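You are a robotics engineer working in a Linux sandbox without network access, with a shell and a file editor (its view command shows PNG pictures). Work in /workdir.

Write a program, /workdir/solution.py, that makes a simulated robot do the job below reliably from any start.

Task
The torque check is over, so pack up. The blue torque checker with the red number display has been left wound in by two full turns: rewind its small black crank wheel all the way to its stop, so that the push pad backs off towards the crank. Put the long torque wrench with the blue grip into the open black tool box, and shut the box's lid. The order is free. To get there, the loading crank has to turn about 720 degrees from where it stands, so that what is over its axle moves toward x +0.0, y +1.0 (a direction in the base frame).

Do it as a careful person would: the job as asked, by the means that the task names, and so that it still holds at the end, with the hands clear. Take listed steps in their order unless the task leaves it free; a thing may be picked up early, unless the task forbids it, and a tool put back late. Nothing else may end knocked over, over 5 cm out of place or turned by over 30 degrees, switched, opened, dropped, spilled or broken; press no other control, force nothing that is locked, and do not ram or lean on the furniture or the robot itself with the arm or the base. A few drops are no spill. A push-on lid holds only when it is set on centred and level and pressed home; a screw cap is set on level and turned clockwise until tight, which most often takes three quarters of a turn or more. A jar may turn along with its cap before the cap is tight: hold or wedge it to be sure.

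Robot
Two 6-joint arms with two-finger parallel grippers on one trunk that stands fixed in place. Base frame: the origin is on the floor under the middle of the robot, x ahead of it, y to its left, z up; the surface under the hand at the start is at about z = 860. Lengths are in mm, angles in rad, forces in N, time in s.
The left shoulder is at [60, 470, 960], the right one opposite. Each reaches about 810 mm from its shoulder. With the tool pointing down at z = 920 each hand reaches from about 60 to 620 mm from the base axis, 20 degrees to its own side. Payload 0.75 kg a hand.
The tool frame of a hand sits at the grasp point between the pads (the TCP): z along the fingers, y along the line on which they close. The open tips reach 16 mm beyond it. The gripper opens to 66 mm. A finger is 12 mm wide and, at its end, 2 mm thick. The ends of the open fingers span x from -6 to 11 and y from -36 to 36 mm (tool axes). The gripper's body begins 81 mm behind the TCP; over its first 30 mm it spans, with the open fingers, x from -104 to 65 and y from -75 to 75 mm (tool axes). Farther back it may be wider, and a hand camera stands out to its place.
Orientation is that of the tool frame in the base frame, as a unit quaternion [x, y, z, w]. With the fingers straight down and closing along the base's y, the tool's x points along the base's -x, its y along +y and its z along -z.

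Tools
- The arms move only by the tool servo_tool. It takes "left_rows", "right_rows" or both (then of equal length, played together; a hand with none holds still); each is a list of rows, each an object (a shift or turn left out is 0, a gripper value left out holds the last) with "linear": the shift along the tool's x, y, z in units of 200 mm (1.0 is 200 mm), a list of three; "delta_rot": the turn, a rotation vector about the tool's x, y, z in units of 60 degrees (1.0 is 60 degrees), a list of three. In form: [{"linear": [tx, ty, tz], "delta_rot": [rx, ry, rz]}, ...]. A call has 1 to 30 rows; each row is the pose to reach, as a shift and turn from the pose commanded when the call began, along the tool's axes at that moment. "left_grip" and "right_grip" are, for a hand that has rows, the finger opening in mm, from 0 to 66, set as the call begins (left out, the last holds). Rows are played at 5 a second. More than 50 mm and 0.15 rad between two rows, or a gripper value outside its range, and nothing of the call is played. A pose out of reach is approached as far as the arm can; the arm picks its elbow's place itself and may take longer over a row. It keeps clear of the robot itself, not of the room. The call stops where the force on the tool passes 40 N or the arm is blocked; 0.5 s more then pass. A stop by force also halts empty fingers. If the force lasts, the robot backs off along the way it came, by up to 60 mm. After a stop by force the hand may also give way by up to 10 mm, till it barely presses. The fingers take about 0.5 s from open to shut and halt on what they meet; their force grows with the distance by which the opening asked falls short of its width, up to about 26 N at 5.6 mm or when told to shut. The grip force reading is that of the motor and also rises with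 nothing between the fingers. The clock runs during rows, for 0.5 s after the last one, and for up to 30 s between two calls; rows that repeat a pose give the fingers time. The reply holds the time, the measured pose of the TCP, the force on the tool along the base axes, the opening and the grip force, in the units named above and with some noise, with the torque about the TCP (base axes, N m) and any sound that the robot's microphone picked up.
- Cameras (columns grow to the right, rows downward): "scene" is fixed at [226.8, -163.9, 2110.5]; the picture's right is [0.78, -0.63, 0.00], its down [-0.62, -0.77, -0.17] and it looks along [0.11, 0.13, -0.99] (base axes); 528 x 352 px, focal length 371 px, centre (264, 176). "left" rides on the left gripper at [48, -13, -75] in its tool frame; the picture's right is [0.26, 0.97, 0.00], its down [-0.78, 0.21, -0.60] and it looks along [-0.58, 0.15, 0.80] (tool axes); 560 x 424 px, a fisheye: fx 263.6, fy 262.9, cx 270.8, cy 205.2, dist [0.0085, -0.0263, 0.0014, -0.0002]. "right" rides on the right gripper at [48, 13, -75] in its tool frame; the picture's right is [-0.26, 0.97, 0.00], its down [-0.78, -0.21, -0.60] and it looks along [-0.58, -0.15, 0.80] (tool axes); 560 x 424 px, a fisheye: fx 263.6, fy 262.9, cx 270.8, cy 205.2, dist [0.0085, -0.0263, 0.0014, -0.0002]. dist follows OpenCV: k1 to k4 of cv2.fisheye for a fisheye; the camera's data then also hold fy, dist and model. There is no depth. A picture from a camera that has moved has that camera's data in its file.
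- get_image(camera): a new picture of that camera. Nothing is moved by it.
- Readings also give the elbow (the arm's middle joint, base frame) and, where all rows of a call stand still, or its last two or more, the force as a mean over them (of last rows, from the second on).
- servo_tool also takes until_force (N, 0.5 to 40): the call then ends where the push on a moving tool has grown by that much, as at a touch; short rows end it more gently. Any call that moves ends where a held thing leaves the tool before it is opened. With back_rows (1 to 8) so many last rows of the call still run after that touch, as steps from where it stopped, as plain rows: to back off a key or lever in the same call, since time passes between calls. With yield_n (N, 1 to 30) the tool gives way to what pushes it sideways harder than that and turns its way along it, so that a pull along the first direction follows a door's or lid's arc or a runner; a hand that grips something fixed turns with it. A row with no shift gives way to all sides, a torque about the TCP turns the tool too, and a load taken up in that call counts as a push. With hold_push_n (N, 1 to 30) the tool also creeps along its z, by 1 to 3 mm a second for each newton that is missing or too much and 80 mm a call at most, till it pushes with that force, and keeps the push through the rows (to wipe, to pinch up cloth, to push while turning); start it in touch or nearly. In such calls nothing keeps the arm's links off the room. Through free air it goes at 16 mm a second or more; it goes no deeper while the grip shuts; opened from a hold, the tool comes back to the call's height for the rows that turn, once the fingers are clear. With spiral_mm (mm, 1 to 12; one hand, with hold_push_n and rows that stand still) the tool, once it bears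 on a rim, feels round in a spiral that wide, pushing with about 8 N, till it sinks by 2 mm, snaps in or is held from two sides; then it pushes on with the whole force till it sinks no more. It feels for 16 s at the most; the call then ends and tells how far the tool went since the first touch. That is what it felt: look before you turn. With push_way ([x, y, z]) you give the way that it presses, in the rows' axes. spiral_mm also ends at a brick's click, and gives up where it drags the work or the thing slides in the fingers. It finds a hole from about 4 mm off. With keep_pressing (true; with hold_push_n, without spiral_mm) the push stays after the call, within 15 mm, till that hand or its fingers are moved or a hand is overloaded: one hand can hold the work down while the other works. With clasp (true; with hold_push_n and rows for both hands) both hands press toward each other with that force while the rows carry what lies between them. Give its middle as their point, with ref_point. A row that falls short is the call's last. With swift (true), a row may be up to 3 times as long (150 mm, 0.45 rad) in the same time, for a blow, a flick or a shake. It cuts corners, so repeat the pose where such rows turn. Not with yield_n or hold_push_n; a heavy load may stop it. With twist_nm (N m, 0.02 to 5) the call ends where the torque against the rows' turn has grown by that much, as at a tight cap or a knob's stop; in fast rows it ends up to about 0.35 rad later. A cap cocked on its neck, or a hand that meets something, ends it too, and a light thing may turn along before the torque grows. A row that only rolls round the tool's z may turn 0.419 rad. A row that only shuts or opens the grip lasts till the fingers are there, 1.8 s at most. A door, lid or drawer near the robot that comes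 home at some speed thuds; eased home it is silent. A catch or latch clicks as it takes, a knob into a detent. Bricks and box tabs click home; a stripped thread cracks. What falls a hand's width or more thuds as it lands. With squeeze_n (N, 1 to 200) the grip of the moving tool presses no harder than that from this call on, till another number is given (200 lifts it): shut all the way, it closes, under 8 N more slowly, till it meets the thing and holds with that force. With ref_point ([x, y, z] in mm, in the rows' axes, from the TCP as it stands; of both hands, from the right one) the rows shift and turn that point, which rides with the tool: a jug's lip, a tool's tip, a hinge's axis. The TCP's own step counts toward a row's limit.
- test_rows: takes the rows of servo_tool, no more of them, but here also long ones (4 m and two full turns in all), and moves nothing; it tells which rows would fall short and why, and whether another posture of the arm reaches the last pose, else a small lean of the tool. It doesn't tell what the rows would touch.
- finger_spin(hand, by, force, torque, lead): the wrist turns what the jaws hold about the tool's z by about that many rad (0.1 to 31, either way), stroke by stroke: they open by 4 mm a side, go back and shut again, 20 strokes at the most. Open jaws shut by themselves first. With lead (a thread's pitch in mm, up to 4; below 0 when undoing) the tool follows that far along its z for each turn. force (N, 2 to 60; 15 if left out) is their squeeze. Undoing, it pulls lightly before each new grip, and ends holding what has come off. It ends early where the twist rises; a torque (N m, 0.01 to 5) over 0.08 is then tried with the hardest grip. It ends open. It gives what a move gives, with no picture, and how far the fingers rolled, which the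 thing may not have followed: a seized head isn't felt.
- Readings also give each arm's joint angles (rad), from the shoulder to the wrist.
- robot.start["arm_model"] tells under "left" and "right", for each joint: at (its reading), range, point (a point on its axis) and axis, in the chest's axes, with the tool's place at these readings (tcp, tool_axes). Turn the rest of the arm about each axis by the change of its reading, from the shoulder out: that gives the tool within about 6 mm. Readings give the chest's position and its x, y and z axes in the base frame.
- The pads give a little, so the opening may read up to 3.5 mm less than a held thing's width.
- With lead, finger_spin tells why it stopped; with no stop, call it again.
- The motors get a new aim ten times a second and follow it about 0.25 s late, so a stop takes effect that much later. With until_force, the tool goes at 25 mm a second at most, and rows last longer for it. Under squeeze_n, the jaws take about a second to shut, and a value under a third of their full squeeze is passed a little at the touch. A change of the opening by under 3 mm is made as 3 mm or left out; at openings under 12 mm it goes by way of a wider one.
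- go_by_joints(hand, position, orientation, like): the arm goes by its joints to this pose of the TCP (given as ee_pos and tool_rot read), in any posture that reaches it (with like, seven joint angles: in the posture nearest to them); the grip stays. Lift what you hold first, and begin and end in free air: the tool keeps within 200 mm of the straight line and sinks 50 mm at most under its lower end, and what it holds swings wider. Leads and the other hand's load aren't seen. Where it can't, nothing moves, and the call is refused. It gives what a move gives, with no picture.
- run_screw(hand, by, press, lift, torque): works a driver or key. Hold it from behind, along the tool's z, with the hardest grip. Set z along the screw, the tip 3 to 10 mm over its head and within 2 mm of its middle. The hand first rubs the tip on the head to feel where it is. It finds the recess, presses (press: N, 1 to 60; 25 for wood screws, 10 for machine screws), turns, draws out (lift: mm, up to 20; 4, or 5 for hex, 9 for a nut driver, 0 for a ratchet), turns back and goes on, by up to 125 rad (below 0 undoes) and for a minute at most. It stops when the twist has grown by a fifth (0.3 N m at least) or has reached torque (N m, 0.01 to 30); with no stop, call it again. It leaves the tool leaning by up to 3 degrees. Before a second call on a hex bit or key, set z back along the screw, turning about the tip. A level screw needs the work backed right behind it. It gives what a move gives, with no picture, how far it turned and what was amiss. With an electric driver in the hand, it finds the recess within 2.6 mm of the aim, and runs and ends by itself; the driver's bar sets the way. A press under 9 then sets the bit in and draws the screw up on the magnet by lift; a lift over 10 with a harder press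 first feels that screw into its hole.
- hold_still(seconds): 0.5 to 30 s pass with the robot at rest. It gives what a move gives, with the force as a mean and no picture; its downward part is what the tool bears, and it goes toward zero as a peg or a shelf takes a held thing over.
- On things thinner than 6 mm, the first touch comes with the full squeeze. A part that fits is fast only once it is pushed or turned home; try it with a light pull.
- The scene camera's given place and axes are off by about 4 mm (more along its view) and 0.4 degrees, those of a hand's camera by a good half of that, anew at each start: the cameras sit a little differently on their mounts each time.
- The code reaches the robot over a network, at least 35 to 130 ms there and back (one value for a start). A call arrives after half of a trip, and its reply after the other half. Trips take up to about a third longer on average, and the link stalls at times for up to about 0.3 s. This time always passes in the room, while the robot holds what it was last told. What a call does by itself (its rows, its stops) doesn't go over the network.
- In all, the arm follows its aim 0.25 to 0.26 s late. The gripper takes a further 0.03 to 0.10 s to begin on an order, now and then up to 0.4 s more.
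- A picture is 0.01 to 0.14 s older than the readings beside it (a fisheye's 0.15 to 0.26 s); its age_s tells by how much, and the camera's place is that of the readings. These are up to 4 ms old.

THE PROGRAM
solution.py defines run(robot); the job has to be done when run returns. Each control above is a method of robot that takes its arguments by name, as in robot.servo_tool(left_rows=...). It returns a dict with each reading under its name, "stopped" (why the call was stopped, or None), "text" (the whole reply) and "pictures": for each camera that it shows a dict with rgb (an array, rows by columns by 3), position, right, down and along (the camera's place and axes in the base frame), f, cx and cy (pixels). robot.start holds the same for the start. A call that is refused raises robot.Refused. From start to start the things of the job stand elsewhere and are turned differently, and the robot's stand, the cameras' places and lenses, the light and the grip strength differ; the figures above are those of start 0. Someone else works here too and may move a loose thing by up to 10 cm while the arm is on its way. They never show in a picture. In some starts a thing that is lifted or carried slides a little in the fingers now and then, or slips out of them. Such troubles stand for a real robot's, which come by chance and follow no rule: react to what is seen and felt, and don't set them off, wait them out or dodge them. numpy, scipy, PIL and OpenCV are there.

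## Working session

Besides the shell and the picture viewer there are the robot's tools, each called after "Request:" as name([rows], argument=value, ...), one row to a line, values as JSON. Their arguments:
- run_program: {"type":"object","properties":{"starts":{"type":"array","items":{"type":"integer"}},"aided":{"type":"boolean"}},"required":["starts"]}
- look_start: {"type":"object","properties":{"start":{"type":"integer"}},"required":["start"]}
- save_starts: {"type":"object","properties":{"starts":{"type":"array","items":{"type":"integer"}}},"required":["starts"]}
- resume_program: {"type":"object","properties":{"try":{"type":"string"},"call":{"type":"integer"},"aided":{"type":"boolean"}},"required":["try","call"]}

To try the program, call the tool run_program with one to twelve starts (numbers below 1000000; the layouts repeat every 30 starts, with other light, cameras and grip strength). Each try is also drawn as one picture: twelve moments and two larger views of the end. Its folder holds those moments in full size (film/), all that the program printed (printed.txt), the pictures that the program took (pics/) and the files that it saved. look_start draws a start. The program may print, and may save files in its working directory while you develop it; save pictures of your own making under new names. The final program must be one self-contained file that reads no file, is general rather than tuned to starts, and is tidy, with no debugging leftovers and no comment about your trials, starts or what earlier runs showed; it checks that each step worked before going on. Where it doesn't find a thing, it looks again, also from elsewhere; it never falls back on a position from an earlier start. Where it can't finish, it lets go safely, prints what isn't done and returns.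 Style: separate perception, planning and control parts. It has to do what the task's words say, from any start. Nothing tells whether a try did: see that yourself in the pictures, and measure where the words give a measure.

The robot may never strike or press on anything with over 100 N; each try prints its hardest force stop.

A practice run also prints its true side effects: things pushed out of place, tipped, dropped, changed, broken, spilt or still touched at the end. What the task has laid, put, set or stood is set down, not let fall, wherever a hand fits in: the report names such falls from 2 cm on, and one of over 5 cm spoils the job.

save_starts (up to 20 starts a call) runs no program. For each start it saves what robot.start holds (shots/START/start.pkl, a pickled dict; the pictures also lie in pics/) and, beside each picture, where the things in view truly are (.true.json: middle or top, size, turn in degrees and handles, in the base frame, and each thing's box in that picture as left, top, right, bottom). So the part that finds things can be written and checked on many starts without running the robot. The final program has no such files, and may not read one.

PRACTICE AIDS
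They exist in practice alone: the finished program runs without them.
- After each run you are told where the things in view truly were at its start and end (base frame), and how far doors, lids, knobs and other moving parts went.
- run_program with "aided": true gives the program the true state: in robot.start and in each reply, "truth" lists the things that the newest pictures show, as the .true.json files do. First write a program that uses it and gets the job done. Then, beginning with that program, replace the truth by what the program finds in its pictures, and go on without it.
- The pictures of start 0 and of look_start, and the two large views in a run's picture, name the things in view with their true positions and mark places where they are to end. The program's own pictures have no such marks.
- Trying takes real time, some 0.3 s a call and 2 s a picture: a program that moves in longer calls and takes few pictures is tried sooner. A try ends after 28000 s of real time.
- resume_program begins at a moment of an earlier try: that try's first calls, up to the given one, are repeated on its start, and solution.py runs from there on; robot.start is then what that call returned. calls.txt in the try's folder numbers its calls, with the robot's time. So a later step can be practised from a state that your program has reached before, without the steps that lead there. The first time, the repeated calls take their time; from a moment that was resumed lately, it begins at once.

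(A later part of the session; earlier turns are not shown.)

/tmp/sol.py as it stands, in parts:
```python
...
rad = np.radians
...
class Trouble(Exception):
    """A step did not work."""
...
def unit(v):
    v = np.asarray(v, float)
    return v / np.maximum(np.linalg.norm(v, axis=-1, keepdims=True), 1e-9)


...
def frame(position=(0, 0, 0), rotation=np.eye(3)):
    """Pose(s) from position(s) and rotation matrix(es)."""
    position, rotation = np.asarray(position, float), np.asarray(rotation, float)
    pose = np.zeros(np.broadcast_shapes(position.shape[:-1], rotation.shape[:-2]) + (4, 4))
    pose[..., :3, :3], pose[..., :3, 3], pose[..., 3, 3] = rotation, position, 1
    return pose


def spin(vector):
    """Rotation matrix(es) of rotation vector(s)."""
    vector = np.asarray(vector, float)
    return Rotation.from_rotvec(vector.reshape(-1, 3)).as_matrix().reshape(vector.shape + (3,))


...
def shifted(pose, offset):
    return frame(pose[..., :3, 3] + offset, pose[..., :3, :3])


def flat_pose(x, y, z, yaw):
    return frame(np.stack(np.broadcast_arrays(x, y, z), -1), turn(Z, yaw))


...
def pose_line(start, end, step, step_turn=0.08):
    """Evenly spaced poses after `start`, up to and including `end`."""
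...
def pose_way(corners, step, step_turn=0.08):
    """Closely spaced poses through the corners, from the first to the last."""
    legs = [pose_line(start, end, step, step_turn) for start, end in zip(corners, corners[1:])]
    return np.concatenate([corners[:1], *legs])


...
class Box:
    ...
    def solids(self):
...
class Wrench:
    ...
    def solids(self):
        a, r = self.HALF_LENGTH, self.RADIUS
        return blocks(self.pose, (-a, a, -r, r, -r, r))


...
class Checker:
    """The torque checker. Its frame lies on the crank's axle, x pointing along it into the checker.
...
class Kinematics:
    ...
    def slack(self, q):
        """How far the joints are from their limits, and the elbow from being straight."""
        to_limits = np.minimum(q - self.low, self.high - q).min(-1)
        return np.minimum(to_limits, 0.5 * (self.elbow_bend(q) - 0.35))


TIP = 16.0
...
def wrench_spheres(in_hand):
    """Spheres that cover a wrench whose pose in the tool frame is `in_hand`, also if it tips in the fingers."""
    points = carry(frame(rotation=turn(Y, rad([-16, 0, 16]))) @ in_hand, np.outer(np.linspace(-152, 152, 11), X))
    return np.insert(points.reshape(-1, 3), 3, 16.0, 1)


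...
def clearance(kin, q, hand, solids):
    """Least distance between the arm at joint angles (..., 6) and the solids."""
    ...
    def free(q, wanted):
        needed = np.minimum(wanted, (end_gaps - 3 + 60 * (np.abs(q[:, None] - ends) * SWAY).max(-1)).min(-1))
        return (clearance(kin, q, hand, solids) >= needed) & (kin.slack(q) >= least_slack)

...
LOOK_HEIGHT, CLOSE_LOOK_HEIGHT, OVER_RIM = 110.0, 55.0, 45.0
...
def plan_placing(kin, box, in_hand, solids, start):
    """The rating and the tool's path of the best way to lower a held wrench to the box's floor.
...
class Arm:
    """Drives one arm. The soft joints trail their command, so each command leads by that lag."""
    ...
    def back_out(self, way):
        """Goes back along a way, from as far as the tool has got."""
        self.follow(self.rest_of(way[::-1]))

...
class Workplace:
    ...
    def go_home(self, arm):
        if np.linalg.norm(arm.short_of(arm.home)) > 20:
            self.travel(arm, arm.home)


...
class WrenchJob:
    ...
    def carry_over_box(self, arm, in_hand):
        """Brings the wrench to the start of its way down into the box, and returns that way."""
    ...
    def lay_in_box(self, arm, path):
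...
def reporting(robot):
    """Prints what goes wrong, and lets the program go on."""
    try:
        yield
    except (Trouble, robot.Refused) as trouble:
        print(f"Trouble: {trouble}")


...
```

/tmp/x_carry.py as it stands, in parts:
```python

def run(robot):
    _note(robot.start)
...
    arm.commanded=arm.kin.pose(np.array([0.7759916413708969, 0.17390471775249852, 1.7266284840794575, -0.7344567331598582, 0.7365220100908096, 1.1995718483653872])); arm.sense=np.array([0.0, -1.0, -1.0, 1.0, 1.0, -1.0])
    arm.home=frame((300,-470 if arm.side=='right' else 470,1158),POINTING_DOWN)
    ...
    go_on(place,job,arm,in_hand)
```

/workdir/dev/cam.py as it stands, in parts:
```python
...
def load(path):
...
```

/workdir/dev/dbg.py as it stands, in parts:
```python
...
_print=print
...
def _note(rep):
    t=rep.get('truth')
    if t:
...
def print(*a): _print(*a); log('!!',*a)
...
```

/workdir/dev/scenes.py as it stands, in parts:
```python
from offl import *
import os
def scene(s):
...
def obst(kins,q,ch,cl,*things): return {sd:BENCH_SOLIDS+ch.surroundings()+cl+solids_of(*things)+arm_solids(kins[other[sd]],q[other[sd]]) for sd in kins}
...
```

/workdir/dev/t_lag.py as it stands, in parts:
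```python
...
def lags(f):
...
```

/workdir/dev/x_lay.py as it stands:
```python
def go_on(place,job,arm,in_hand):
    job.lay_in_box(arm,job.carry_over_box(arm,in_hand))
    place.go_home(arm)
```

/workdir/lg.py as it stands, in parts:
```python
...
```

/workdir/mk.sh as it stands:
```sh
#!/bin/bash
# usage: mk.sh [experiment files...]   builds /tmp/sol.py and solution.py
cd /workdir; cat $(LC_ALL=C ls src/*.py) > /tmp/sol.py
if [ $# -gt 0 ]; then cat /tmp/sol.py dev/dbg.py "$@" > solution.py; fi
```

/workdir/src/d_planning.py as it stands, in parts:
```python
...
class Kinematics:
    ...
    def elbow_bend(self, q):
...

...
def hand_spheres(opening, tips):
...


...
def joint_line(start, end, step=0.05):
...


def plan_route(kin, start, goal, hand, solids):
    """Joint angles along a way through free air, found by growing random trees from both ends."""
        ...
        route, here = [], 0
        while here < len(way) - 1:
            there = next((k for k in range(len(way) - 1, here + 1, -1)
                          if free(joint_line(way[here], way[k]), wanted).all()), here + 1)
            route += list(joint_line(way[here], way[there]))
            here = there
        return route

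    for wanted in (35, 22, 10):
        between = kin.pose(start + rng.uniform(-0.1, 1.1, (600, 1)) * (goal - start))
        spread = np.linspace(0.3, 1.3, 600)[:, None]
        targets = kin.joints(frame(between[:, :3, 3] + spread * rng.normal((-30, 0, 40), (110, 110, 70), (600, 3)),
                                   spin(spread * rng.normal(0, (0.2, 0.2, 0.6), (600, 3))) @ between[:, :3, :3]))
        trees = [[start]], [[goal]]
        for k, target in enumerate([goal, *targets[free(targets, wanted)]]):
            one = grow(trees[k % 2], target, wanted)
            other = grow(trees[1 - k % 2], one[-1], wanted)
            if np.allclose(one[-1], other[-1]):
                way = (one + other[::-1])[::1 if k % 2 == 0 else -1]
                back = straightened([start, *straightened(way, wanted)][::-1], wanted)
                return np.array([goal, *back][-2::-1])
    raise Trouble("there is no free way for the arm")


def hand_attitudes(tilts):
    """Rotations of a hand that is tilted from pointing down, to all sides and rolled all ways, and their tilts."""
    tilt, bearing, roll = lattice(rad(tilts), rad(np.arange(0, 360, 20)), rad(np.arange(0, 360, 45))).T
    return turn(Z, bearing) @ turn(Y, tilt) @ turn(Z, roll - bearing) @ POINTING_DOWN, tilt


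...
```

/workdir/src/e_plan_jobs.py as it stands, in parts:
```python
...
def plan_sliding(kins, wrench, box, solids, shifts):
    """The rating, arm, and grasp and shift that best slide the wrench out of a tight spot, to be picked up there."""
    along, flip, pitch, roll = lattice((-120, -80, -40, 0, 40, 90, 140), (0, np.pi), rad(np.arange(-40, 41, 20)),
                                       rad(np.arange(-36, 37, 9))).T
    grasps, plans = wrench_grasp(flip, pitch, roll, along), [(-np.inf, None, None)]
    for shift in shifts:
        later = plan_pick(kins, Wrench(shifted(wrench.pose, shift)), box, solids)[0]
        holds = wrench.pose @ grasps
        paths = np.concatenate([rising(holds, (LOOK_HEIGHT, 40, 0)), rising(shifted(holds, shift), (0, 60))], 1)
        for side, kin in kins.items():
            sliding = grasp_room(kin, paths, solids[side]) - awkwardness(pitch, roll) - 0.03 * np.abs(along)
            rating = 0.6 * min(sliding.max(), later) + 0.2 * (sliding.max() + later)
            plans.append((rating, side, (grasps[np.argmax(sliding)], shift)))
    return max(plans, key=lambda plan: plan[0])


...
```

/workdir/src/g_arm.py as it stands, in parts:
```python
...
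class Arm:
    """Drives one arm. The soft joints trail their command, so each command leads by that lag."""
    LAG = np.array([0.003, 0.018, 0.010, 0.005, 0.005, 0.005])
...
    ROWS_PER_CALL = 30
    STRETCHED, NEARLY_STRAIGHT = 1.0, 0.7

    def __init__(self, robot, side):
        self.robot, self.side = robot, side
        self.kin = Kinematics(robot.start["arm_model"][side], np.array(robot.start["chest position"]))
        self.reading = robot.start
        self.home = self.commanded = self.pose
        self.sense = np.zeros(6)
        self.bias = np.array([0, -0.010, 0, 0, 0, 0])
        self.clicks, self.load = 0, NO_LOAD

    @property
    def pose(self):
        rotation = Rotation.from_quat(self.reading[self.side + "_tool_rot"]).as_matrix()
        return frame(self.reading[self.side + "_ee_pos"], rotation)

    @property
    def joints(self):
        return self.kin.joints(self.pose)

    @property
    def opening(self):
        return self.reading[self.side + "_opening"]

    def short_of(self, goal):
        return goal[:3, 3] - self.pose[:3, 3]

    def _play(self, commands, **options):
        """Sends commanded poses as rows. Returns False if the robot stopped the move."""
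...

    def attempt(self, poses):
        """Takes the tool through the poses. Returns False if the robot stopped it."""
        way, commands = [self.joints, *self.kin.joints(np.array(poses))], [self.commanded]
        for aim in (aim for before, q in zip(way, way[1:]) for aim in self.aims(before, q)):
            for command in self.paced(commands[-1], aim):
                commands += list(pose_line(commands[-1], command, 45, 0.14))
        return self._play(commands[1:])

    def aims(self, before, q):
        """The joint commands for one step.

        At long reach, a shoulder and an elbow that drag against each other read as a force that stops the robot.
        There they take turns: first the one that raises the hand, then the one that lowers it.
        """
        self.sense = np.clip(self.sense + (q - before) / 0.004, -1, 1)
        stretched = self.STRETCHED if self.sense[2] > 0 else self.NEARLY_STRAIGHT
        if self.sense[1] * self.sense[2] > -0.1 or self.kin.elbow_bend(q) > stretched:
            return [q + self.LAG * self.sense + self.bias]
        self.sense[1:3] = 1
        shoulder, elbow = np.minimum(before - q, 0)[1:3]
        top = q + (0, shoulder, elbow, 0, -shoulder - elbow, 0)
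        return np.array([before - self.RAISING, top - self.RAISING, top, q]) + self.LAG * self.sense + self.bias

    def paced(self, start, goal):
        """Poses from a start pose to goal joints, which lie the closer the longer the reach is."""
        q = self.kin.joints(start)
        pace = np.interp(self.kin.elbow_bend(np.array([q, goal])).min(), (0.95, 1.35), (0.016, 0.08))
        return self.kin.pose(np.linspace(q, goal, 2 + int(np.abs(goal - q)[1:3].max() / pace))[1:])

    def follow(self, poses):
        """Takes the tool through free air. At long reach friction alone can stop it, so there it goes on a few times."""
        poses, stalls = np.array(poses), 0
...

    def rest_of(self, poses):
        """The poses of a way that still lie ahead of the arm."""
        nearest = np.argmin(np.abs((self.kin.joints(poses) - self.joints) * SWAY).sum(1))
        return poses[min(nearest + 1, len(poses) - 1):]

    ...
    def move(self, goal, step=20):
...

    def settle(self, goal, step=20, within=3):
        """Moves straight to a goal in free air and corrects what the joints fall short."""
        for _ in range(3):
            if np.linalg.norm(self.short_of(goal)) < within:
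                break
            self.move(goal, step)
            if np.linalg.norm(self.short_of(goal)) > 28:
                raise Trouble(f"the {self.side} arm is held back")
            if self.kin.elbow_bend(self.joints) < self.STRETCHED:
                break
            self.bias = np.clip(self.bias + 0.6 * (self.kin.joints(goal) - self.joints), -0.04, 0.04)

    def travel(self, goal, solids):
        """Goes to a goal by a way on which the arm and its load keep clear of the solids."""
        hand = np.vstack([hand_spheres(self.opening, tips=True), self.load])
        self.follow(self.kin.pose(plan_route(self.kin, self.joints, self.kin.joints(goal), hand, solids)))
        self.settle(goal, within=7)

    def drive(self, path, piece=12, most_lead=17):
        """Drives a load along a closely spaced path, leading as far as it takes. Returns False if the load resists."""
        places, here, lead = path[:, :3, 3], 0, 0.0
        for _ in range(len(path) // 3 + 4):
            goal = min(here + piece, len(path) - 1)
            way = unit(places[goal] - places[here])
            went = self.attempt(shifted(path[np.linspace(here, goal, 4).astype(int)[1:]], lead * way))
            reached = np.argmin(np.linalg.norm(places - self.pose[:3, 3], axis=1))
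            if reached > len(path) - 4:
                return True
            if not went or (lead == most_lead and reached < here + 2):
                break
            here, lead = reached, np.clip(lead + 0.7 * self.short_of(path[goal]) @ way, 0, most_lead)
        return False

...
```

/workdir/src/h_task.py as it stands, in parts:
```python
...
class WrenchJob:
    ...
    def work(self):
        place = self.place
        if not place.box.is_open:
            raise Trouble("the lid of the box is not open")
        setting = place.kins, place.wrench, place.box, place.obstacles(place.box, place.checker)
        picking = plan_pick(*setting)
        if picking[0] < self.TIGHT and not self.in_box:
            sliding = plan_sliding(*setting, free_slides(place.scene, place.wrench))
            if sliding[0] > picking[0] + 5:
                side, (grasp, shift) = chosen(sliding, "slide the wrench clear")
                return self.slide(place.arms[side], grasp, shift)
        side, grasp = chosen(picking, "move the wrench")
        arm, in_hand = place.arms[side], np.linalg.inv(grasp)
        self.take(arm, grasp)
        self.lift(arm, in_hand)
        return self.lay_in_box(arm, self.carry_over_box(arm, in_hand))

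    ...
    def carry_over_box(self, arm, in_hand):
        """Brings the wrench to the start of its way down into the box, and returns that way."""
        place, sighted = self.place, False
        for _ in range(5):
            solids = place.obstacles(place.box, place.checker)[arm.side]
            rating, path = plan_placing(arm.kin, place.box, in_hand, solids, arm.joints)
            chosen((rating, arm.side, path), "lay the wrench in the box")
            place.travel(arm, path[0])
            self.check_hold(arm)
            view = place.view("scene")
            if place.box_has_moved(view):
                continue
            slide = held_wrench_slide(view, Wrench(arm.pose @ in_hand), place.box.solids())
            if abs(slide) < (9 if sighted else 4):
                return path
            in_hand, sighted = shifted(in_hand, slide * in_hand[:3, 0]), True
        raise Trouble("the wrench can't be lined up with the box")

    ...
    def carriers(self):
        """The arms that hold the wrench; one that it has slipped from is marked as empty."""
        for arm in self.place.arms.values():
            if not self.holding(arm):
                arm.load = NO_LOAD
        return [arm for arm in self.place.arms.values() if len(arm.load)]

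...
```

```bash
cd /workdir; python - <<'E'
p='src/g_arm.py'; s=open(p).read()
a=s.index('    def attempt(self, poses):'); b=s.index('    def rest_of(self, poses):')
s=s[:a]+'''    def attempt(self, poses):
        """Takes the tool through the poses. Returns False if the robot stopped it."""
        before, height, commands = self.joints, self.pose[2, 3], [self.commanded]
        for pose, q in zip(poses, self.kin.joints(np.array(poses))):
            self.sense = np.clip(self.sense + (q - before) / 0.004, -1, 1)
            if pose[2, 3] < height - 2 and self.kin.elbow_bend(q) < self.STRETCHED:
                self.sense[1] = 1
            before, height = q, pose[2, 3]
            for command in self.paced(commands[-1], q + self.LAG * self.sense + self.bias - self.SAG * self.is_loaded):
                commands += list(pose_line(commands[-1], command, 45, 0.14))
        return self._play(commands[1:])

    def paced(self, start, goal):
        """Poses from a start pose to goal joints, which lie the closer the longer the reach is."""
        q = self.kin.joints(start)
        pace = np.interp(self.kin.elbow_bend(np.array([q, goal])).min(), (0.95, 1.35), (0.016, 0.08))
        return self.kin.pose(np.linspace(q, goal, 2 + int(np.abs(goal - q)[1:3].max() / pace))[1:])

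    def follow(self, poses):
        """Takes the tool through free air. After a stop at long reach it goes on, as long as it is on its way."""
        poses = np.array(poses)
        for _ in range(10):
            if self.attempt(poses):
                return
            astray = np.linalg.norm(poses[:, :3, 3] - self.pose[:3, 3], axis=1).min() > 35
            if astray or "force" not in self.reading["stopped"] or self.bend > self.STRETCHED:
                break
            poses = self.rest_of(poses)
        raise Trouble(f"the {self.side} arm was stopped: {self.reading['stopped']}")

'''+s[b:]
s=s.replace("    RAISING = np.array([0, 0.060, 0.035, 0, 0, 0])\n","    SAG = np.array([0, 0.010, 0.003, 0, 0, 0])\n")
s=s.replace('''    """Drives one arm. The soft joints trail their command, so each command leads by that lag."""''','''    """Drives one arm. The soft joints trail their command, so each command leads by that lag.

    At long reach, a shoulder and an elbow that drag against each other read as a force that stops the robot.
    So there the arm goes slowly, makes no fine corrections, and doesn't pull up its shoulder on the way down.
    """''')
s=s.replace("STRETCHED, NEARLY_STRAIGHT = 1.0, 0.7","STRETCHED, NEARLY_STRAIGHT = 1.0, 0.8")
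s=s.replace('''    @property
    def opening(self):''','''    @property
    def bend(self):
        return self.kin.elbow_bend(self.joints)

    @property
    def is_loaded(self):
        return len(self.load) > 0

    @property
    def opening(self):''')
a=s.index('    def settle(self'); b=s.index('    def drive(self')
s=s[:a]+'''    def settle(self, goal, step=20, within=3):
        """Moves straight to a goal in free air and corrects what the joints fall short."""
        for _ in range(3):
            if np.linalg.norm(self.short_of(goal)) < (within if self.bend > self.NEARLY_STRAIGHT else 16):
                break
            self.move(goal, step)
            if np.linalg.norm(self.short_of(goal)) > 32:
                raise Trouble(f"the {self.side} arm is held back")
            if self.bend > self.STRETCHED:
                self.bias = np.clip(self.bias + 0.6 * (self.kin.joints(goal) - self.joints), -0.04, 0.04)

    def travel(self, goal, solids):
        """Goes to a goal by a way on which the arm and its load keep clear of the solids."""
        if self.is_loaded and self.bend < self.NEARLY_STRAIGHT:
            self.follow(self.kin.pose(drawing_in(self.kin, self.joints)))
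        hand = np.vstack([hand_spheres(self.opening, tips=True), self.load])
        self.follow(self.kin.pose(plan_route(self.kin, self.joints, self.kin.joints(goal), hand, solids)))
        self.settle(goal, within=7)

'''+s[b:]
open(p,'w').write(s)

p='src/d_planning.py'; s=open(p).read()
s=s.replace('''def hand_attitudes(tilts):''','''def drawing_in(kin, q):
    """Joint angles by which a stretched arm draws in, first raising the shoulder and then bending the elbow."""
    bend = 1.1 - kin.elbow_bend(q)
    rise = max(bend / 2, q[1] - 0.55) + 0.1
    corners = [q + (0, shoulder, elbow, 0, -shoulder - elbow, 0)
               for shoulder, elbow in ((0, 0), (-rise, -0.08), (0.04 - rise, -0.08), (0.06 - rise, bend))]
    return np.concatenate([joint_line(start, end) for start, end in zip(corners, corners[1:])])


def hand_attitudes(tilts):''')
open(p,'w').write(s)

p='src/e_plan_jobs.py'; s=open(p).read()
s=s.replace("rating = 0.6 * min(sliding.max(), later) + 0.2 * (sliding.max() + later)","rating = 0.9 * min(sliding.max(), later) + 0.05 * (sliding.max() + later)")
open(p,'w').write(s)

p='src/h_task.py'; s=open(p).read()
s=s.replace('''        place, sighted = self.place, False
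        for _ in range(5):''','''        place = self.place
        for _ in range(5):''')
s=s.replace('''            if abs(slide) < (9 if sighted else 4):
                return path
            in_hand, sighted = shifted(in_hand, slide * in_hand[:3, 0]), True
''','''            if abs(slide) < 9:
                return np.array([arm.pose, *path[1:] @ frame(-slide * in_hand[:3, 0])])
            in_hand = shifted(in_hand, slide * in_hand[:3, 0])
''')
s=s.replace("if len(arm.load)]","if arm.is_loaded]")
open(p,'w').write(s)
E
grep -n "bend" src/h_task.py; ./mk.sh /tmp/x_carry.py dev/x_lay.py
```

```text
(no output)
```

Request:
resume_program(try="020_start6", call=99, aided=true)

```text
start 6: the program ran to its end; ended at 232 s after 20 calls; force stops 0; side effects: none; picture: runs/026_start6/film.png
truly, at the start (base frame, mm): loading crank middle [508.0, 420.0, 919.0], turned to 720.0 degrees (shut 0.0, open 1080.0); torque wrench middle [480.0, -184.0, 873.0], turned -176.0 degrees; tool box middle [404.0, 151.0, 921.0], turned -101.0 degrees; tool box lid middle [575.0, 118.0, 1077.0], turned to 105.0 degrees (shut 0.0, open 105.0); torque checker push pad middle [624.0, 420.0, 919.0], slid to -0.0 (shut 0.0, open 26.0); red rag middle [453.0, -701.0, 861.0], its own corners [[324.0, -638.0, 861.0], [386.0, -825.0, 862.0], [575.0, -763.0, 861.0], [513.0, -576.0, 861.0]], 100% lying open; tool battery middle [550.0, -281.0, 892.0], turned -90.0 degrees
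truly, at the end (base frame, mm): loading crank middle [508.0, 420.0, 919.0], turned to 720.0 degrees (shut 0.0, open 1080.0); torque wrench middle [395.0, 147.0, 877.0], turned -100.0 degrees; tool box middle [404.0, 151.0, 922.0], turned -101.0 degrees; tool box lid middle [575.0, 118.0, 1077.0], turned to 105.0 degrees (shut 0.0, open 105.0); torque checker push pad middle [624.0, 420.0, 919.0], slid to -0.0 (shut 0.0, open 26.0); red rag middle [453.0, -701.0, 861.0], its own corners [[324.0, -638.0, 861.0], [386.0, -825.0, 862.0], [575.0, -763.0, 861.0], [513.0, -576.0, 861.0]], 100% lying open; tool battery middle [550.0, -281.0, 892.0], turned -90.0 degrees
truly, parts that move: loading crank turns from 0 (shut) to 1080 (open) degrees: 720 at the start, 720 to 720 on the way, 720 at the end; tool box lid turns from 0 (shut) to 105 (open) degrees: 105 at the start, 105 to 105 on the way, 105 at the end; torque checker push pad slides from 0 (shut) to 26 (open) mm: -0 at the start, -0 to -0 on the way, -0 at the end; battery charger power switch turns from 0 (shut) to 90 (open) degrees: 0 at the start, 0 to 0 on the way, 0 at the end; thirty millimetre black bolt drawer slides from 0 (shut) to 126 (open) mm: 0 at the start, 0 to 0 on the way, 0 at the end; twelve millimetre black bolt drawer slides from 0 (shut) to 126 (open) mm: 0 at the start, 0 to 0 on the way, 0 at the end; twelve millimetre brass bolt drawer slides from 0 (shut) to 126 (open) mm: 0 at the start, 0 to 0 on the way, 0 at the end; thirty millimetre stainless bolt drawer slides from 0 (shut) to 126 (open) mm: 0 at the start, 0 to 0 on the way, 0 at the end
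```

```bash
cd /workdir; python lg.py 026 -f | sed 's/ B\[.*L105.0//' | cut -c1-150
```

```text
== 026_start6
 # find_box [401.4 150.6 860] -100.3 lid 105 w103 q0.55 w82 q0.32 
 # find_checker [517.8 416.5 915] 0.0 w208 q0.55 
183 r carry_over_box>travel>travel 76 [401.3 144.1 1081.8] o15.5 F [-19 -24 -11] e0.53 W[396, 160, 1079] -102/17 p17
 # find_box [403.2 150.1 860] -100.1 lid 105 w94 q0.54 w82 q0.30 
 # held_wrench_slide -2.749547709118403 w54 q0.66 [-2.75 -10.56 0 -0 0]
198 r go_on>lay_in_box 52 [398.3 129.6 895.6] o15.5 F [-16 -25 -4] e0.59 W[393, 145, 889] -102/6 p4
199 r lay_in_box>set_down>touch_down 2 [398 130.7 896.7] o15.5 F [-12 -18 -7] e0.59 W[393, 146, 890] -102/5 p4
200 r lay_in_box>set_down>touch_down 2 [398.4 130.7 893.8] o15.5 F [3 5 -2] e0.60 W[393, 146, 887] -101/6 p3
201 r lay_in_box>set_down>touch_down 1 [397 130.4 888.7] o15.5 F [7 10 0] e0.61 W[392, 145, 882] -101/4 p2
202 r lay_in_box>set_down>touch_down 2 [397.6 130.4 883.6] o15.5 F [1 -1 3] e0.62 W[392, 146, 877] -101/3 p0
203 r lay_in_box>set_down>touch_down 1 [398.2 131.6 883.7] o15.5 F [-10 -15 1] e0.62 W[393, 147, 877] -101/3 p0
204 r lay_in_box>set_down>touch_down 2 [399 132.3 883.5] o15.5 F [7 11 8] e0.62 W[394, 147, 877] -101/3 p0
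204 r lay_in_box>set_down>touch_down 1 [399.6 132.7 883.2] o15.5 F [10 14 12] e0.63 W[394, 148, 877] -101/1 p0
206 r set_down>touch_down>relax 2 [399.7 131.8 883] o15.5 F [9 12 5] e0.63 W[394, 147, 877] -100/2 p0
208 r lay_in_box>set_down>grip 4 [401.1 131.6 883.7] o30.4 F [-3 -2 0] e0.63 W[395, 147, 877] -100/0 p0
219 r go_on>lay_in_box>back_out 50 [402.7 144.5 1072.6] o30.4 F [-6 -10 -1] e0.51 W[395, 147, 877] -100/0 p0
232 r go_home>travel>travel 53 [297.2 -471.5 1158.9] o30.4 F [10 1 6] e1.40 W[395, 147, 877] -100/0 p0
```

```bash
cd /workdir; cat > dev/x_back.py <<'E'
def go_on(place,job,arm,in_hand):
    path=job.carry_over_box(arm,in_hand)
    place.travel(arm,shifted(job.taken_from,LOOK_HEIGHT*Z))
    path=job.carry_over_box(arm,in_hand)
    way=pose_way(path[:-1],12,0.04); arm.follow(way[1:])
    with reporting(place.robot): arm.back_out(way)
    place.travel(arm,shifted(job.taken_from,LOOK_HEIGHT*Z))
    job.lay_in_box(arm,job.carry_over_box(arm,in_hand))
    place.go_home(arm)
E
python dev/mk_carry.py 020_start5; ./mk.sh /tmp/x_carry.py dev/x_back.py
```

```text
160 293.0
```

Request:
resume_program(try="020_start5", call=160, aided=true)

```text
start 5: the program crashed; ended at 293 s after 1 calls; force stops 0; side effects: wrench is still touched; picture: runs/027_start5/film.png
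truly, at the start (base frame, mm): loading crank middle [558.0, 420.0, 919.0], turned to 720.0 degrees (shut 0.0, open 1080.0); torque wrench middle [514.0, -233.0, 873.0], turned -168.0 degrees; tool box middle [464.0, 134.0, 921.0], turned -103.0 degrees; tool box lid middle [634.0, 94.0, 1077.0], turned to 105.0 degrees (shut 0.0, open 105.0); tool battery middle [600.0, -341.0, 892.0], turned -90.0 degrees; red rag middle [503.0, -701.0, 861.0], its own corners [[374.0, -638.0, 861.0], [436.0, -825.0, 862.0], [625.0, -763.0, 861.0], [563.0, -576.0, 861.0]], 100% lying open; torque checker push pad middle [674.0, 420.0, 919.0], slid to -0.0 (shut 0.0, open 26.0)
truly, at the end (base frame, mm): loading crank middle [558.0, 420.0, 919.0], turned to 720.0 degrees (shut 0.0, open 1080.0); torque wrench middle [670.0, -187.0, 961.0], turned -166.0 degrees; tool box middle [464.0, 134.0, 921.0], turned -103.0 degrees; tool box lid middle [634.0, 94.0, 1077.0], turned to 105.0 degrees (shut 0.0, open 105.0); tool battery middle [600.0, -341.0, 892.0], turned -90.0 degrees; battery charger power switch middle [596.0, -2.0, 888.0], turned to 0.0 degrees (shut 0.0, open 90.0); thirty millimetre black bolt drawer middle [901.0, -342.0, 970.0], slid to 0.0 (shut 0.0, open 126.0); twelve millimetre brass bolt drawer middle [901.0, -342.0, 890.0], slid to 0.0 (shut 0.0, open 126.0); twelve millimetre black bolt drawer middle [901.0, -342.0, 1050.0], slid to 0.0 (shut 0.0, open 126.0); thirty millimetre stainless bolt drawer middle [901.0, -342.0, 1130.0], slid to 0.0 (shut 0.0, open 126.0); thirty-five millimetre black bolt drawer middle [901.0, -446.0, 970.0], slid to 0.0 (shut 0.0, open 126.0); sixteen millimetre brass bolt drawer middle [901.0, -446.0, 890.0], slid to 0.0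 (shut 0.0, open 126.0); sixteen millimetre black bolt drawer middle [901.0, -446.0, 1050.0], slid to 0.0 (shut 0.0, open 126.0); twelve millimetre stainless bolt drawer middle [901.0, -342.0, 1210.0], slid to 0.0 (shut 0.0, open 126.0); thirty-five millimetre stainless bolt drawer middle [901.0, -446.0, 1130.0], slid to 0.0 (shut 0.0, open 126.0); sixteen millimetre stainless bolt drawer middle [901.0, -446.0, 1210.0], slid to 0.0 (shut 0.0, open 126.0)
truly, parts that move: loading crank turns from 0 (shut) to 1080 (open) degrees: 720 at the start, 720 to 720 on the way, 720 at the end; tool box lid turns from 0 (shut) to 105 (open) degrees: 105 at the start, 105 to 105 on the way, 105 at the end; torque checker push pad slides from 0 (shut) to 26 (open) mm: -0 at the start, -0 to -0 on the way, -0 at the end; twelve millimetre brass bolt drawer slides from 0 (shut) to 126 (open) mm: 0 at the start, 0 to 0 on the way, 0 at the end; thirty millimetre black bolt drawer slides from 0 (shut) to 126 (open) mm: 0 at the start, 0 to 0 on the way, 0 at the end; twelve millimetre black bolt drawer slides from 0 (shut) to 126 (open) mm: 0 at the start, 0 to 0 on the way, 0 at the end; thirty millimetre stainless bolt drawer slides from 0 (shut) to 126 (open) mm: 0 at the start, 0 to 0 on the way, 0 at the end; thirty-five millimetre black bolt drawer slides from 0 (shut) to 126 (open) mm: 0 at the start, 0 to 0 on the way, 0 at the end
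Traceback (most recent call last):
  File "solution.py", line 1795, in run
    go_on(place,job,arm,in_hand)
    ~~~~~^^^^^^^^^^^^^^^^^^^^^^^
  File "solution.py", line 1797, in go_on
    path=job.carry_over_box(arm,in_hand)
  File "solution.py", line 1530, in carry_over_box
    place.travel(arm, path[0])
    ~~~~~~~~~~~~^^^^^^^^^^^^^^
  File "solution.py", line 1370, in travel
    arm.travel(goal, self.obstacles(self.box, self.checker, self.wrench)[arm.side])
    ~~~~~~~~~~^^^^^^^^^^^^^^^^^^^^^^^^^^^^^^^^^^^^^^^^^^^^^^^^^^^^^^^^^^^^^^^^^^^^^
  File "solution.py", line 1259, in travel
    self.follow(self.kin.pose(plan_route(self.kin, self.joints, self.kin.joints(goal), hand, solids)))
                              ~~~~~~~~~~^^^^^^^^^^^^^^^^^^^^^^^^^^^^^^^^^^^^^^^^^^^^^^^^^^^^^^^^^^^^
  File "solution.py", line 914, in plan_route
    raise Trouble("there is no free way for the arm")
<run_path>.Trouble: there is no free way for the arm
```

```bash
cd /workdir; python lg.py 027 -f | cut -c1-170
```

```text
== 027_start5
 # find_box [466.9 139.9 860] -103.9 lid 106 w153 q0.57 w82 q0.24 
 # find_checker [578.6 427.1 915] -1.2 w183 q0.55 
```

```bash
cd /workdir; cat /tmp/x_carry.py | cut -c1-250; cat > dev/t_x.py <<'E'
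from scenes import *
import pickle
kins,q,box,ch,w,cl=scene(5); kin=kins['right']; so=obst(kins,q,ch,[],box,ch)['right']
f=open('/workdir/runs/020_start5/lags.pkl','rb'); R=[]
try:
    while 1: R.append(pickle.load(f))
except EOFError: pass
r=[r for r in R if 'lift' in r[1]][0]; q0=r[6]; print(q0,r[9][:3,3])
z=unit([-0.71,0,-0.71]); x=np.array([0.7,0,-0.7]); x=unit(x-z*(x@z)); grasp=frame(3*X-z*(TIP-12),np.column_stack([x,np.cross(z,x),z])); ih=np.linalg.inv(grasp)
rat,path=plan_placing(kin,box,ih,so,q0); hand=np.vstack([hand_spheres(15.4,True),wrench_spheres(ih)])
ends=np.array([q0,kin.joints(path[0])]); print(rat,ends,kin.slack(ends))
for k,s in enumerate(so): 
    c=clearance(kin,ends,hand,[s])
    if c.min()<35: print(k,s[0][:3,3],s[1],c)
t=time.time()
try: print(len(plan_route(kin,*ends,hand,so)))
except Trouble as e: print(e)
print(time.time()-t)
E
cd dev; python t_x.py
```

```text
def run(robot):
    _note(robot.start)
    place=Workplace(robot); arm=place.arms['right']
    arm.commanded=arm.kin.pose(np.array([0.4936777186680029, 0.6074559708489128, 1.0507813407266022, -0.25467766023262944, 0.6648181947248331, 0.3738310002148457])); arm.sense=np.array([0.0, -1.0, -1.0, 1.0, 1.0, -1.0])
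    arm.home=frame((300,-470 if arm.side=='right' else 470,1158),POINTING_DOWN)
    place.scene=place.view('scene'); place.box=find_box(place.scene,None); place.checker=find_checker(place.scene,solids_of(place.box))
    z=unit([-0.71, 0.0, -0.71]); x=np.array([0.7, -0.0, -0.7]); x=unit(x-z*(x@z)); grasp=frame(3*X-z*(TIP-12),np.column_stack([x,np.cross(z,x),z]))
    job=WrenchJob(place); in_hand=np.linalg.inv(grasp); job.taken_from=shifted(arm.pose,-100*Z); job.unset=True; arm.load=wrench_spheres(in_hand)
    go_on(place,job,arm,in_hand)
[ 0.5   0.67  1.06 -0.26  0.68  0.39] [ 659.6 -183.4  964.2]
-9.921832391487941 [[ 0.5   0.67  1.06 -0.26  0.68  0.39]
 [ 0.92  0.75  0.74  0.47  0.53 -0.72]] [0.26 0.1 ]
1 [1715.81  402.73 1665.  ] [ 862.5 2000.  1250. ] [ 13.21 322.81]
8 [ 642.93   96.29 1072.  ] [198.  104.5   2. ] [ 29.75 127.21]
11 [ 572.94  -90.38 1078.21] [  3.  104.5  26. ] [ 26.84 107.87]
46
0.25899529457092285
```

```bash
cd /workdir; cat >> dev/t_x.py <<'E'
rng=np.random.default_rng(1)
for k in range(14):
    b2=replace(box,pose=box.pose@flat_pose(*rng.normal(0,2,2),0,rng.normal(0,0.005)),lid=rad(105+rng.normal(0,1))); c2=Checker(ch.pose@flat_pose(*rng.normal(0,2,2),0,rng.normal(0,0.01)))
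    so=obst(kins,q,c2,[],b2,c2)['right']; q1=q0+rng.normal(0,0.004,6)
    rat,path=plan_placing(kin,b2,ih,so,q1); ends=np.array([q1,kin.joints(path[0])]); t=time.time()
    try: n=len(plan_route(kin,*ends,hand,so))
    except Trouble as e: n=None
    print(k,'%.0f'%rat,ends[1].round(2),clearance(kin,ends,hand,so).round(),n,'%.1f'%(time.time()-t))
E
cd dev; python t_x.py | tail -14
```

```text
0 -10 [ 0.91  0.75  0.74  0.48  0.54 -0.73] [13. 58.] None 0.5
1 -10 [ 0.92  0.75  0.74  0.48  0.53 -0.73] [11. 58.] 37 0.4
2 -10 [ 0.92  0.75  0.74  0.47  0.53 -0.72] [18. 58.] 43 0.3
3 -9 [ 0.92  0.74  0.76  0.47  0.52 -0.71] [13. 58.] 45 0.3
4 -9 [ 0.92  0.74  0.76  0.49  0.53 -0.74] [ 7. 58.] 37 0.5
5 -11 [ 0.92  0.75  0.73  0.48  0.54 -0.73] [11. 58.] 38 0.4
6 -10 [ 0.92  0.75  0.74  0.48  0.53 -0.73] [16. 58.] None 0.5
7 -10 [ 0.92  0.74  0.75  0.47  0.53 -0.72] [ 7. 58.] 41 0.5
8 -9 [ 0.91  0.73  0.76  0.48  0.52 -0.73] [14. 58.] 37 0.5
9 -9 [ 0.92  0.74  0.76  0.48  0.53 -0.73] [16. 58.] 47 0.3
10 -11 [ 0.92  0.75  0.73  0.47  0.54 -0.72] [ 9. 58.] 43 0.3
11 -10 [ 0.92  0.75  0.74  0.47  0.53 -0.72] [ 7. 58.] None 0.5
12 -11 [ 0.92  0.76  0.72  0.44  0.53 -0.69] [13. 58.] 44 0.2
13 -10 [ 0.92  0.75  0.74  0.47  0.53 -0.72] [18. 58.] 43 0.3
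```

```bash
cd /workdir; python - <<'E'
s=open('dev/t_x.py').read()
s=s[:s.index('rng=np.random')]+'''
import inspect
src=open('/tmp/sol.py').read(); a=src.index('def plan_route'); b=src.index('def drawing_in'); src=src[a:b]
src=src.replace("        trees = [[start]], [[goal]]","        trees = [[start]], [[goal]]; print('  wanted',wanted,free(targets,wanted).sum(),(kin.slack(targets)>least_slack).sum(),end='')").replace("    raise Trouble","    print(len(trees[0]),len(trees[1])); raise Trouble")
exec(src)
'''+s[s.index('rng=np.random'):]
open('dev/t_x2.py','w').write(s)
E
cd dev; python t_x2.py | tail -18 | cut -c1-200
```

```text
0.2944052219390869
  wanted 35 84 266  wanted 22 87 246  wanted 10 98 260113 168
0 -10 [ 0.91  0.75  0.74  0.48  0.54 -0.73] [13. 58.] None 0.6
  wanted 35 85 262  wanted 22 88 2451 -10 [ 0.92  0.75  0.74  0.48  0.53 -0.73] [11. 58.] 37 0.5
  wanted 35 79 2612 -10 [ 0.92  0.75  0.74  0.47  0.53 -0.72] [18. 58.] 43 0.3
  wanted 35 84 2613 -9 [ 0.92  0.74  0.76  0.47  0.52 -0.71] [13. 58.] 45 0.3
  wanted 35 87 259  wanted 22 87 2434 -9 [ 0.92  0.74  0.76  0.49  0.53 -0.74] [ 7. 58.] 37 0.6
  wanted 35 85 269  wanted 22 89 2475 -11 [ 0.92  0.75  0.73  0.48  0.54 -0.73] [11. 58.] 38 0.6
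  wanted 35 86 266  wanted 22 88 246  wanted 10 99 258120 168
6 -10 [ 0.92  0.75  0.74  0.48  0.53 -0.73] [16. 58.] None 0.8
  wanted 35 90 261  wanted 22 91 2447 -10 [ 0.92  0.74  0.75  0.47  0.53 -0.72] [ 7. 58.] 41 0.6
  wanted 35 82 258  wanted 22 85 2428 -9 [ 0.91  0.73  0.76  0.48  0.52 -0.73] [14. 58.] 37 0.5
  wanted 35 83 2599 -9 [ 0.92  0.74  0.76  0.48  0.53 -0.73] [16. 58.] 47 0.3
  wanted 35 89 26610 -11 [ 0.92  0.75  0.73  0.47  0.54 -0.72] [ 9. 58.] 43 0.3
  wanted 35 88 264  wanted 22 88 244  wanted 10 94 26091 163
11 -10 [ 0.92  0.75  0.74  0.47  0.53 -0.72] [ 7. 58.] None 0.6
  wanted 35 85 26812 -11 [ 0.92  0.76  0.72  0.44  0.53 -0.69] [13. 58.] 44 0.4
  wanted 35 86 26513 -10 [ 0.92  0.75  0.74  0.47  0.53 -0.72] [18. 58.] 43 0.3
```

```bash
cd /workdir; python - <<'E'
p='src/d_planning.py'; s=open(p).read()
s=s.replace('''    for wanted in (35, 22, 10):
        between = kin.pose(start + rng.uniform(-0.1, 1.1, (600, 1)) * (goal - start))
        spread = np.linspace(0.3, 1.3, 600)[:, None]
        targets = kin.joints(frame(between[:, :3, 3] + spread * rng.normal((-30, 0, 40), (110, 110, 70), (600, 3)),
                                   spin(spread * rng.normal(0, (0.2, 0.2, 0.6), (600, 3))) @ between[:, :3, :3]))
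''','''    for wanted in (35, 22, 10):
        spread = np.linspace(0.4, 2, 2400)[:, None]
        between = kin.pose(start + rng.uniform(-0.1, 1.1, spread.shape) * (goal - start))
        shifts = spread * rng.normal((-60, 0, 40), (110, 110, 70), (len(spread), 3))
        swings = spread * rng.normal(0, (0.2, 0.2, 0.6), (len(spread), 3))
        targets = kin.joints(frame(between[:, :3, 3] + shifts, spin(swings) @ between[:, :3, :3]))
''')
open(p,'w').write(s)
E
./mk.sh /tmp/x_carry.py dev/x_back.py; cd dev; python t_x.py | tail -14
```

```text
0 -10 [ 0.91  0.75  0.74  0.48  0.54 -0.73] [13. 58.] 40 0.5
1 -10 [ 0.92  0.75  0.74  0.48  0.53 -0.73] [11. 58.] 39 0.7
2 -10 [ 0.92  0.75  0.74  0.47  0.53 -0.72] [18. 58.] 58 1.0
3 -9 [ 0.92  0.74  0.76  0.47  0.52 -0.71] [13. 58.] 51 0.7
4 -9 [ 0.92  0.74  0.76  0.49  0.53 -0.74] [ 7. 58.] 59 0.9
5 -11 [ 0.92  0.75  0.73  0.48  0.54 -0.73] [11. 58.] 62 1.0
6 -10 [ 0.92  0.75  0.74  0.48  0.53 -0.73] [16. 58.] 42 0.5
7 -10 [ 0.92  0.74  0.75  0.47  0.53 -0.72] [ 7. 58.] 51 0.7
8 -9 [ 0.91  0.73  0.76  0.48  0.52 -0.73] [14. 58.] 47 0.5
9 -9 [ 0.92  0.74  0.76  0.48  0.53 -0.73] [16. 58.] 33 0.5
10 -11 [ 0.92  0.75  0.73  0.47  0.54 -0.72] [ 9. 58.] 38 0.6
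11 -10 [ 0.92  0.75  0.74  0.47  0.53 -0.72] [ 7. 58.] 52 0.6
12 -11 [ 0.92  0.76  0.72  0.44  0.53 -0.69] [13. 58.] 44 0.6
13 -10 [ 0.92  0.75  0.74  0.47  0.53 -0.72] [18. 58.] 43 0.5
```

Request:
resume_program(try="020_start5", call=160, aided=true)

```text
start 5: the program crashed; ended at 325 s after 7 calls; force stops 1, the hardest at 40 N; side effects: wrench is still touched; wrench does not stay where it was left; picture: runs/028_start5/film.png
truly, at the start (base frame, mm): loading crank middle [558.0, 420.0, 919.0], turned to 720.0 degrees (shut 0.0, open 1080.0); torque wrench middle [514.0, -233.0, 873.0], turned -168.0 degrees; tool box middle [464.0, 134.0, 921.0], turned -103.0 degrees; tool box lid middle [634.0, 94.0, 1077.0], turned to 105.0 degrees (shut 0.0, open 105.0); tool battery middle [600.0, -341.0, 892.0], turned -90.0 degrees; red rag middle [503.0, -701.0, 861.0], its own corners [[374.0, -638.0, 861.0], [436.0, -825.0, 862.0], [625.0, -763.0, 861.0], [563.0, -576.0, 861.0]], 100% lying open; torque checker push pad middle [674.0, 420.0, 919.0], slid to -0.0 (shut 0.0, open 26.0)
truly, at the end (base frame, mm): loading crank middle [558.0, 420.0, 919.0], turned to 720.0 degrees (shut 0.0, open 1080.0); torque wrench middle [461.0, 136.0, 1072.0], turned -103.0 degrees; tool box middle [464.0, 134.0, 921.0], turned -103.0 degrees; tool box lid middle [634.0, 94.0, 1077.0], turned to 105.0 degrees (shut 0.0, open 105.0); torque checker push pad middle [674.0, 420.0, 919.0], slid to -0.0 (shut 0.0, open 26.0)
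truly, parts that move: loading crank turns from 0 (shut) to 1080 (open) degrees: 720 at the start, 720 to 720 on the way, 720 at the end; tool box lid turns from 0 (shut) to 105 (open) degrees: 105 at the start, 105 to 105 on the way, 105 at the end; torque checker push pad slides from 0 (shut) to 26 (open) mm: -0 at the start, -0 to -0 on the way, -0 at the end; thirty millimetre black bolt drawer slides from 0 (shut) to 126 (open) mm: 0 at the start, 0 to 0 on the way, 0 at the end; twelve millimetre brass bolt drawer slides from 0 (shut) to 126 (open) mm: 0 at the start, 0 to 0 on the way, 0 at the end; twelve millimetre black bolt drawer slides from 0 (shut) to 126 (open) mm: 0 at the start, 0 to 0 on the way, 0 at the end; thirty millimetre stainless bolt drawer slides from 0 (shut) to 126 (open) mm: 0 at the start, 0 to 0 on the way, 0 at the end; thirty-five millimetre black bolt drawer slides from 0 (shut) to 126 (open) mm: 0 at the start, 0 to 0 on the way, 0 at the end
Traceback (most recent call last):
  File "solution.py", line 1796, in run
    go_on(place,job,arm,in_hand)
    ~~~~~^^^^^^^^^^^^^^^^^^^^^^^
  File "solution.py", line 1799, in go_on
    place.travel(arm,shifted(job.taken_from,LOOK_HEIGHT*Z))
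    ~~~~~~~~~~~~^^^^^^^^^^^^^^^^^^^^^^^^^^^^^^^^^^^^^^^^^^^
  File "solution.py", line 1371, in travel
    arm.travel(goal, self.obstacles(self.box, self.checker, self.wrench)[arm.side])
    ~~~~~~~~~~^^^^^^^^^^^^^^^^^^^^^^^^^^^^^^^^^^^^^^^^^^^^^^^^^^^^^^^^^^^^^^^^^^^^^
  File "solution.py", line 1258, in travel
    self.follow(self.kin.pose(drawing_in(self.kin, self.joints)))
    ~~~~~~~~~~~^^^^^^^^^^^^^^^^^^^^^^^^^^^^^^^^^^^^^^^^^^^^^^^^^^
  File "solution.py", line 1230, in follow
    raise Trouble(f"the {self.side} arm was stopped: {self.reading['stopped']}")
<run_path>.Trouble: the right arm was stopped: stopped in row 8 (right hand): the force on the tool passed its limit at 40 N (the readings are from after the stop); the commanded pose is now the measured one
```

```bash
cd /workdir; python lg.py 028 -f | cut -c1-170
```

```text
== 028_start5
 # find_box [466.9 139.9 860] -103.9 lid 106 w153 q0.57 w81 q0.17 
 # find_checker [578.6 427.1 915] -1.1 w183 q0.55 
319 r carry_over_box>travel>travel 91 [464.6 134.5 1078] o15.4 F [-22 -26 -10] e0.55 W[475, 137, 1087] -106/27 p24 B[464, 134] -103 L105.0
 # find_box [466.9 140.1 860] -103.9 lid 106 w143 q0.55 w83 q0.26 
 # held_wrench_slide -4.454248744047399 w40 q0.84 [-4.45 9.6 0 -0.04 0]
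325 r go_on>travel>travel 79 [452.7 132.5 1064.1] o15.4 F [4 5 2] e0.54 W[461, 136, 1072] -103/23 p19 B[464, 134] -103 L105.0 stopped in row 8 (right hand): the force on 
```

```bash
cd /workdir; cat > /tmp/an.py <<'E'
import re,pickle,glob,numpy as np,sys
np.set_printoptions(precision=3,suppress=True,linewidth=200)
f=open(glob.glob('runs/%s*/lags.pkl'%sys.argv[1])[0],'rb'); R=[]
try:
    while 1: R.append(pickle.load(f))
except EOFError: pass
for r in R[int(sys.argv[2]):int(sys.argv[3])]: print(r[1][-2:],r[2],'\n q0',r[3],'\n goal',r[4][:3],r[4][-1],'\n cmd',r[5],'\n meas',r[6],r[10])
E
python /tmp/an.py 028 0 3;python /tmp/an.py 014 0 5; cat runs/028*/calls.txt | tail -8
```

```text
['travel', 'follow'] True 
 q0 [ 0.495  0.674  1.059 -0.265  0.677  0.386] 
 goal [[ 0.474  0.631  1.108 -0.222  0.692  0.31 ]
 [ 0.452  0.588  1.158 -0.178  0.706  0.234]
 [ 0.43   0.545  1.207 -0.135  0.721  0.158]] [ 0.917  0.746  0.74   0.474  0.533 -0.723] 
 cmd [ 0.92   0.744  0.727  0.469  0.528 -0.718] 
 meas [ 0.919  0.757  0.744  0.453  0.54  -0.716] [-21.8 -25.6 -10.3]
['travel', 'follow'] False 
 q0 [ 0.919  0.757  0.744  0.453  0.54  -0.716] 
 goal [[ 0.919  0.71   0.734  0.453  0.597 -0.716]
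 [ 0.919  0.663  0.724  0.453  0.654 -0.716]
 [ 0.919  0.616  0.714  0.453  0.711 -0.716]] [ 0.919  0.441  1.296  0.453  0.304 -0.716] 
 cmd [ 0.924  0.759  0.738  0.434  0.632 -0.71 ] 
 meas [ 0.924  0.759  0.738  0.434  0.632 -0.71 ] [3.6 5.  2.5]
160 292.8 s servo_tool
161 292.8 s get_image
162 305.5 s servo_tool
163 312.0 s servo_tool
164 318.6 s servo_tool
165 319.3 s servo_tool
166 319.4 s get_image
167 325.1 s servo_toolTraceback (most recent call last):
  File "/tmp/an.py", line 3, in <module>
    f=open(glob.glob('runs/%s*/lags.pkl'%sys.argv[1])[0],'rb'); R=[]
           ~~~~~~~~~~~~~~~~~~~~~~~~~~~~~~~~~~~~~~~~~~^^^
IndexError: list index out of range
```

```bash
cd /workdir; cat > dev/x_in.py <<'E'
def run(robot):
    _note(robot.start)
    arm=Arm(robot,'right'); kin=arm.kin; arm.load=np.ones((1,4))
    arm.commanded=kin.pose(np.array([0.92,0.744,0.727,0.469,0.528,-0.718])); top=arm.joints
    def go(q,js,name):
        ok=arm.attempt(kin.pose(joint_line(arm.joints,q,js))); R=arm.reading
        _print(name,'ok' if ok else R['stopped'][:17],'e%.2f'%arm.bend,(arm.joints-q)[1:3].round(3).tolist(),arm.pose[:3,3].round(),np.round(R['right_force']),'t%.0f'%R['time_s'])
        return ok
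    def d(s,e): return np.array([0,s,e,0,-s-e,0])
    for s,js in ((-0.3,0.02),(-0.4,0.02),(-0.3,0.008)):
        for k in range(5):
            if go(top+d(s,0.5),js,'in %.1f %.3f'%(s,js)): break
        go(top+d(-0.35,0.5),0.02,'up'); go(top,0.03,'out')
        robot.hold_still(seconds=4)
E
./mk.sh dev/x_in.py
```

```text
(no output)
```

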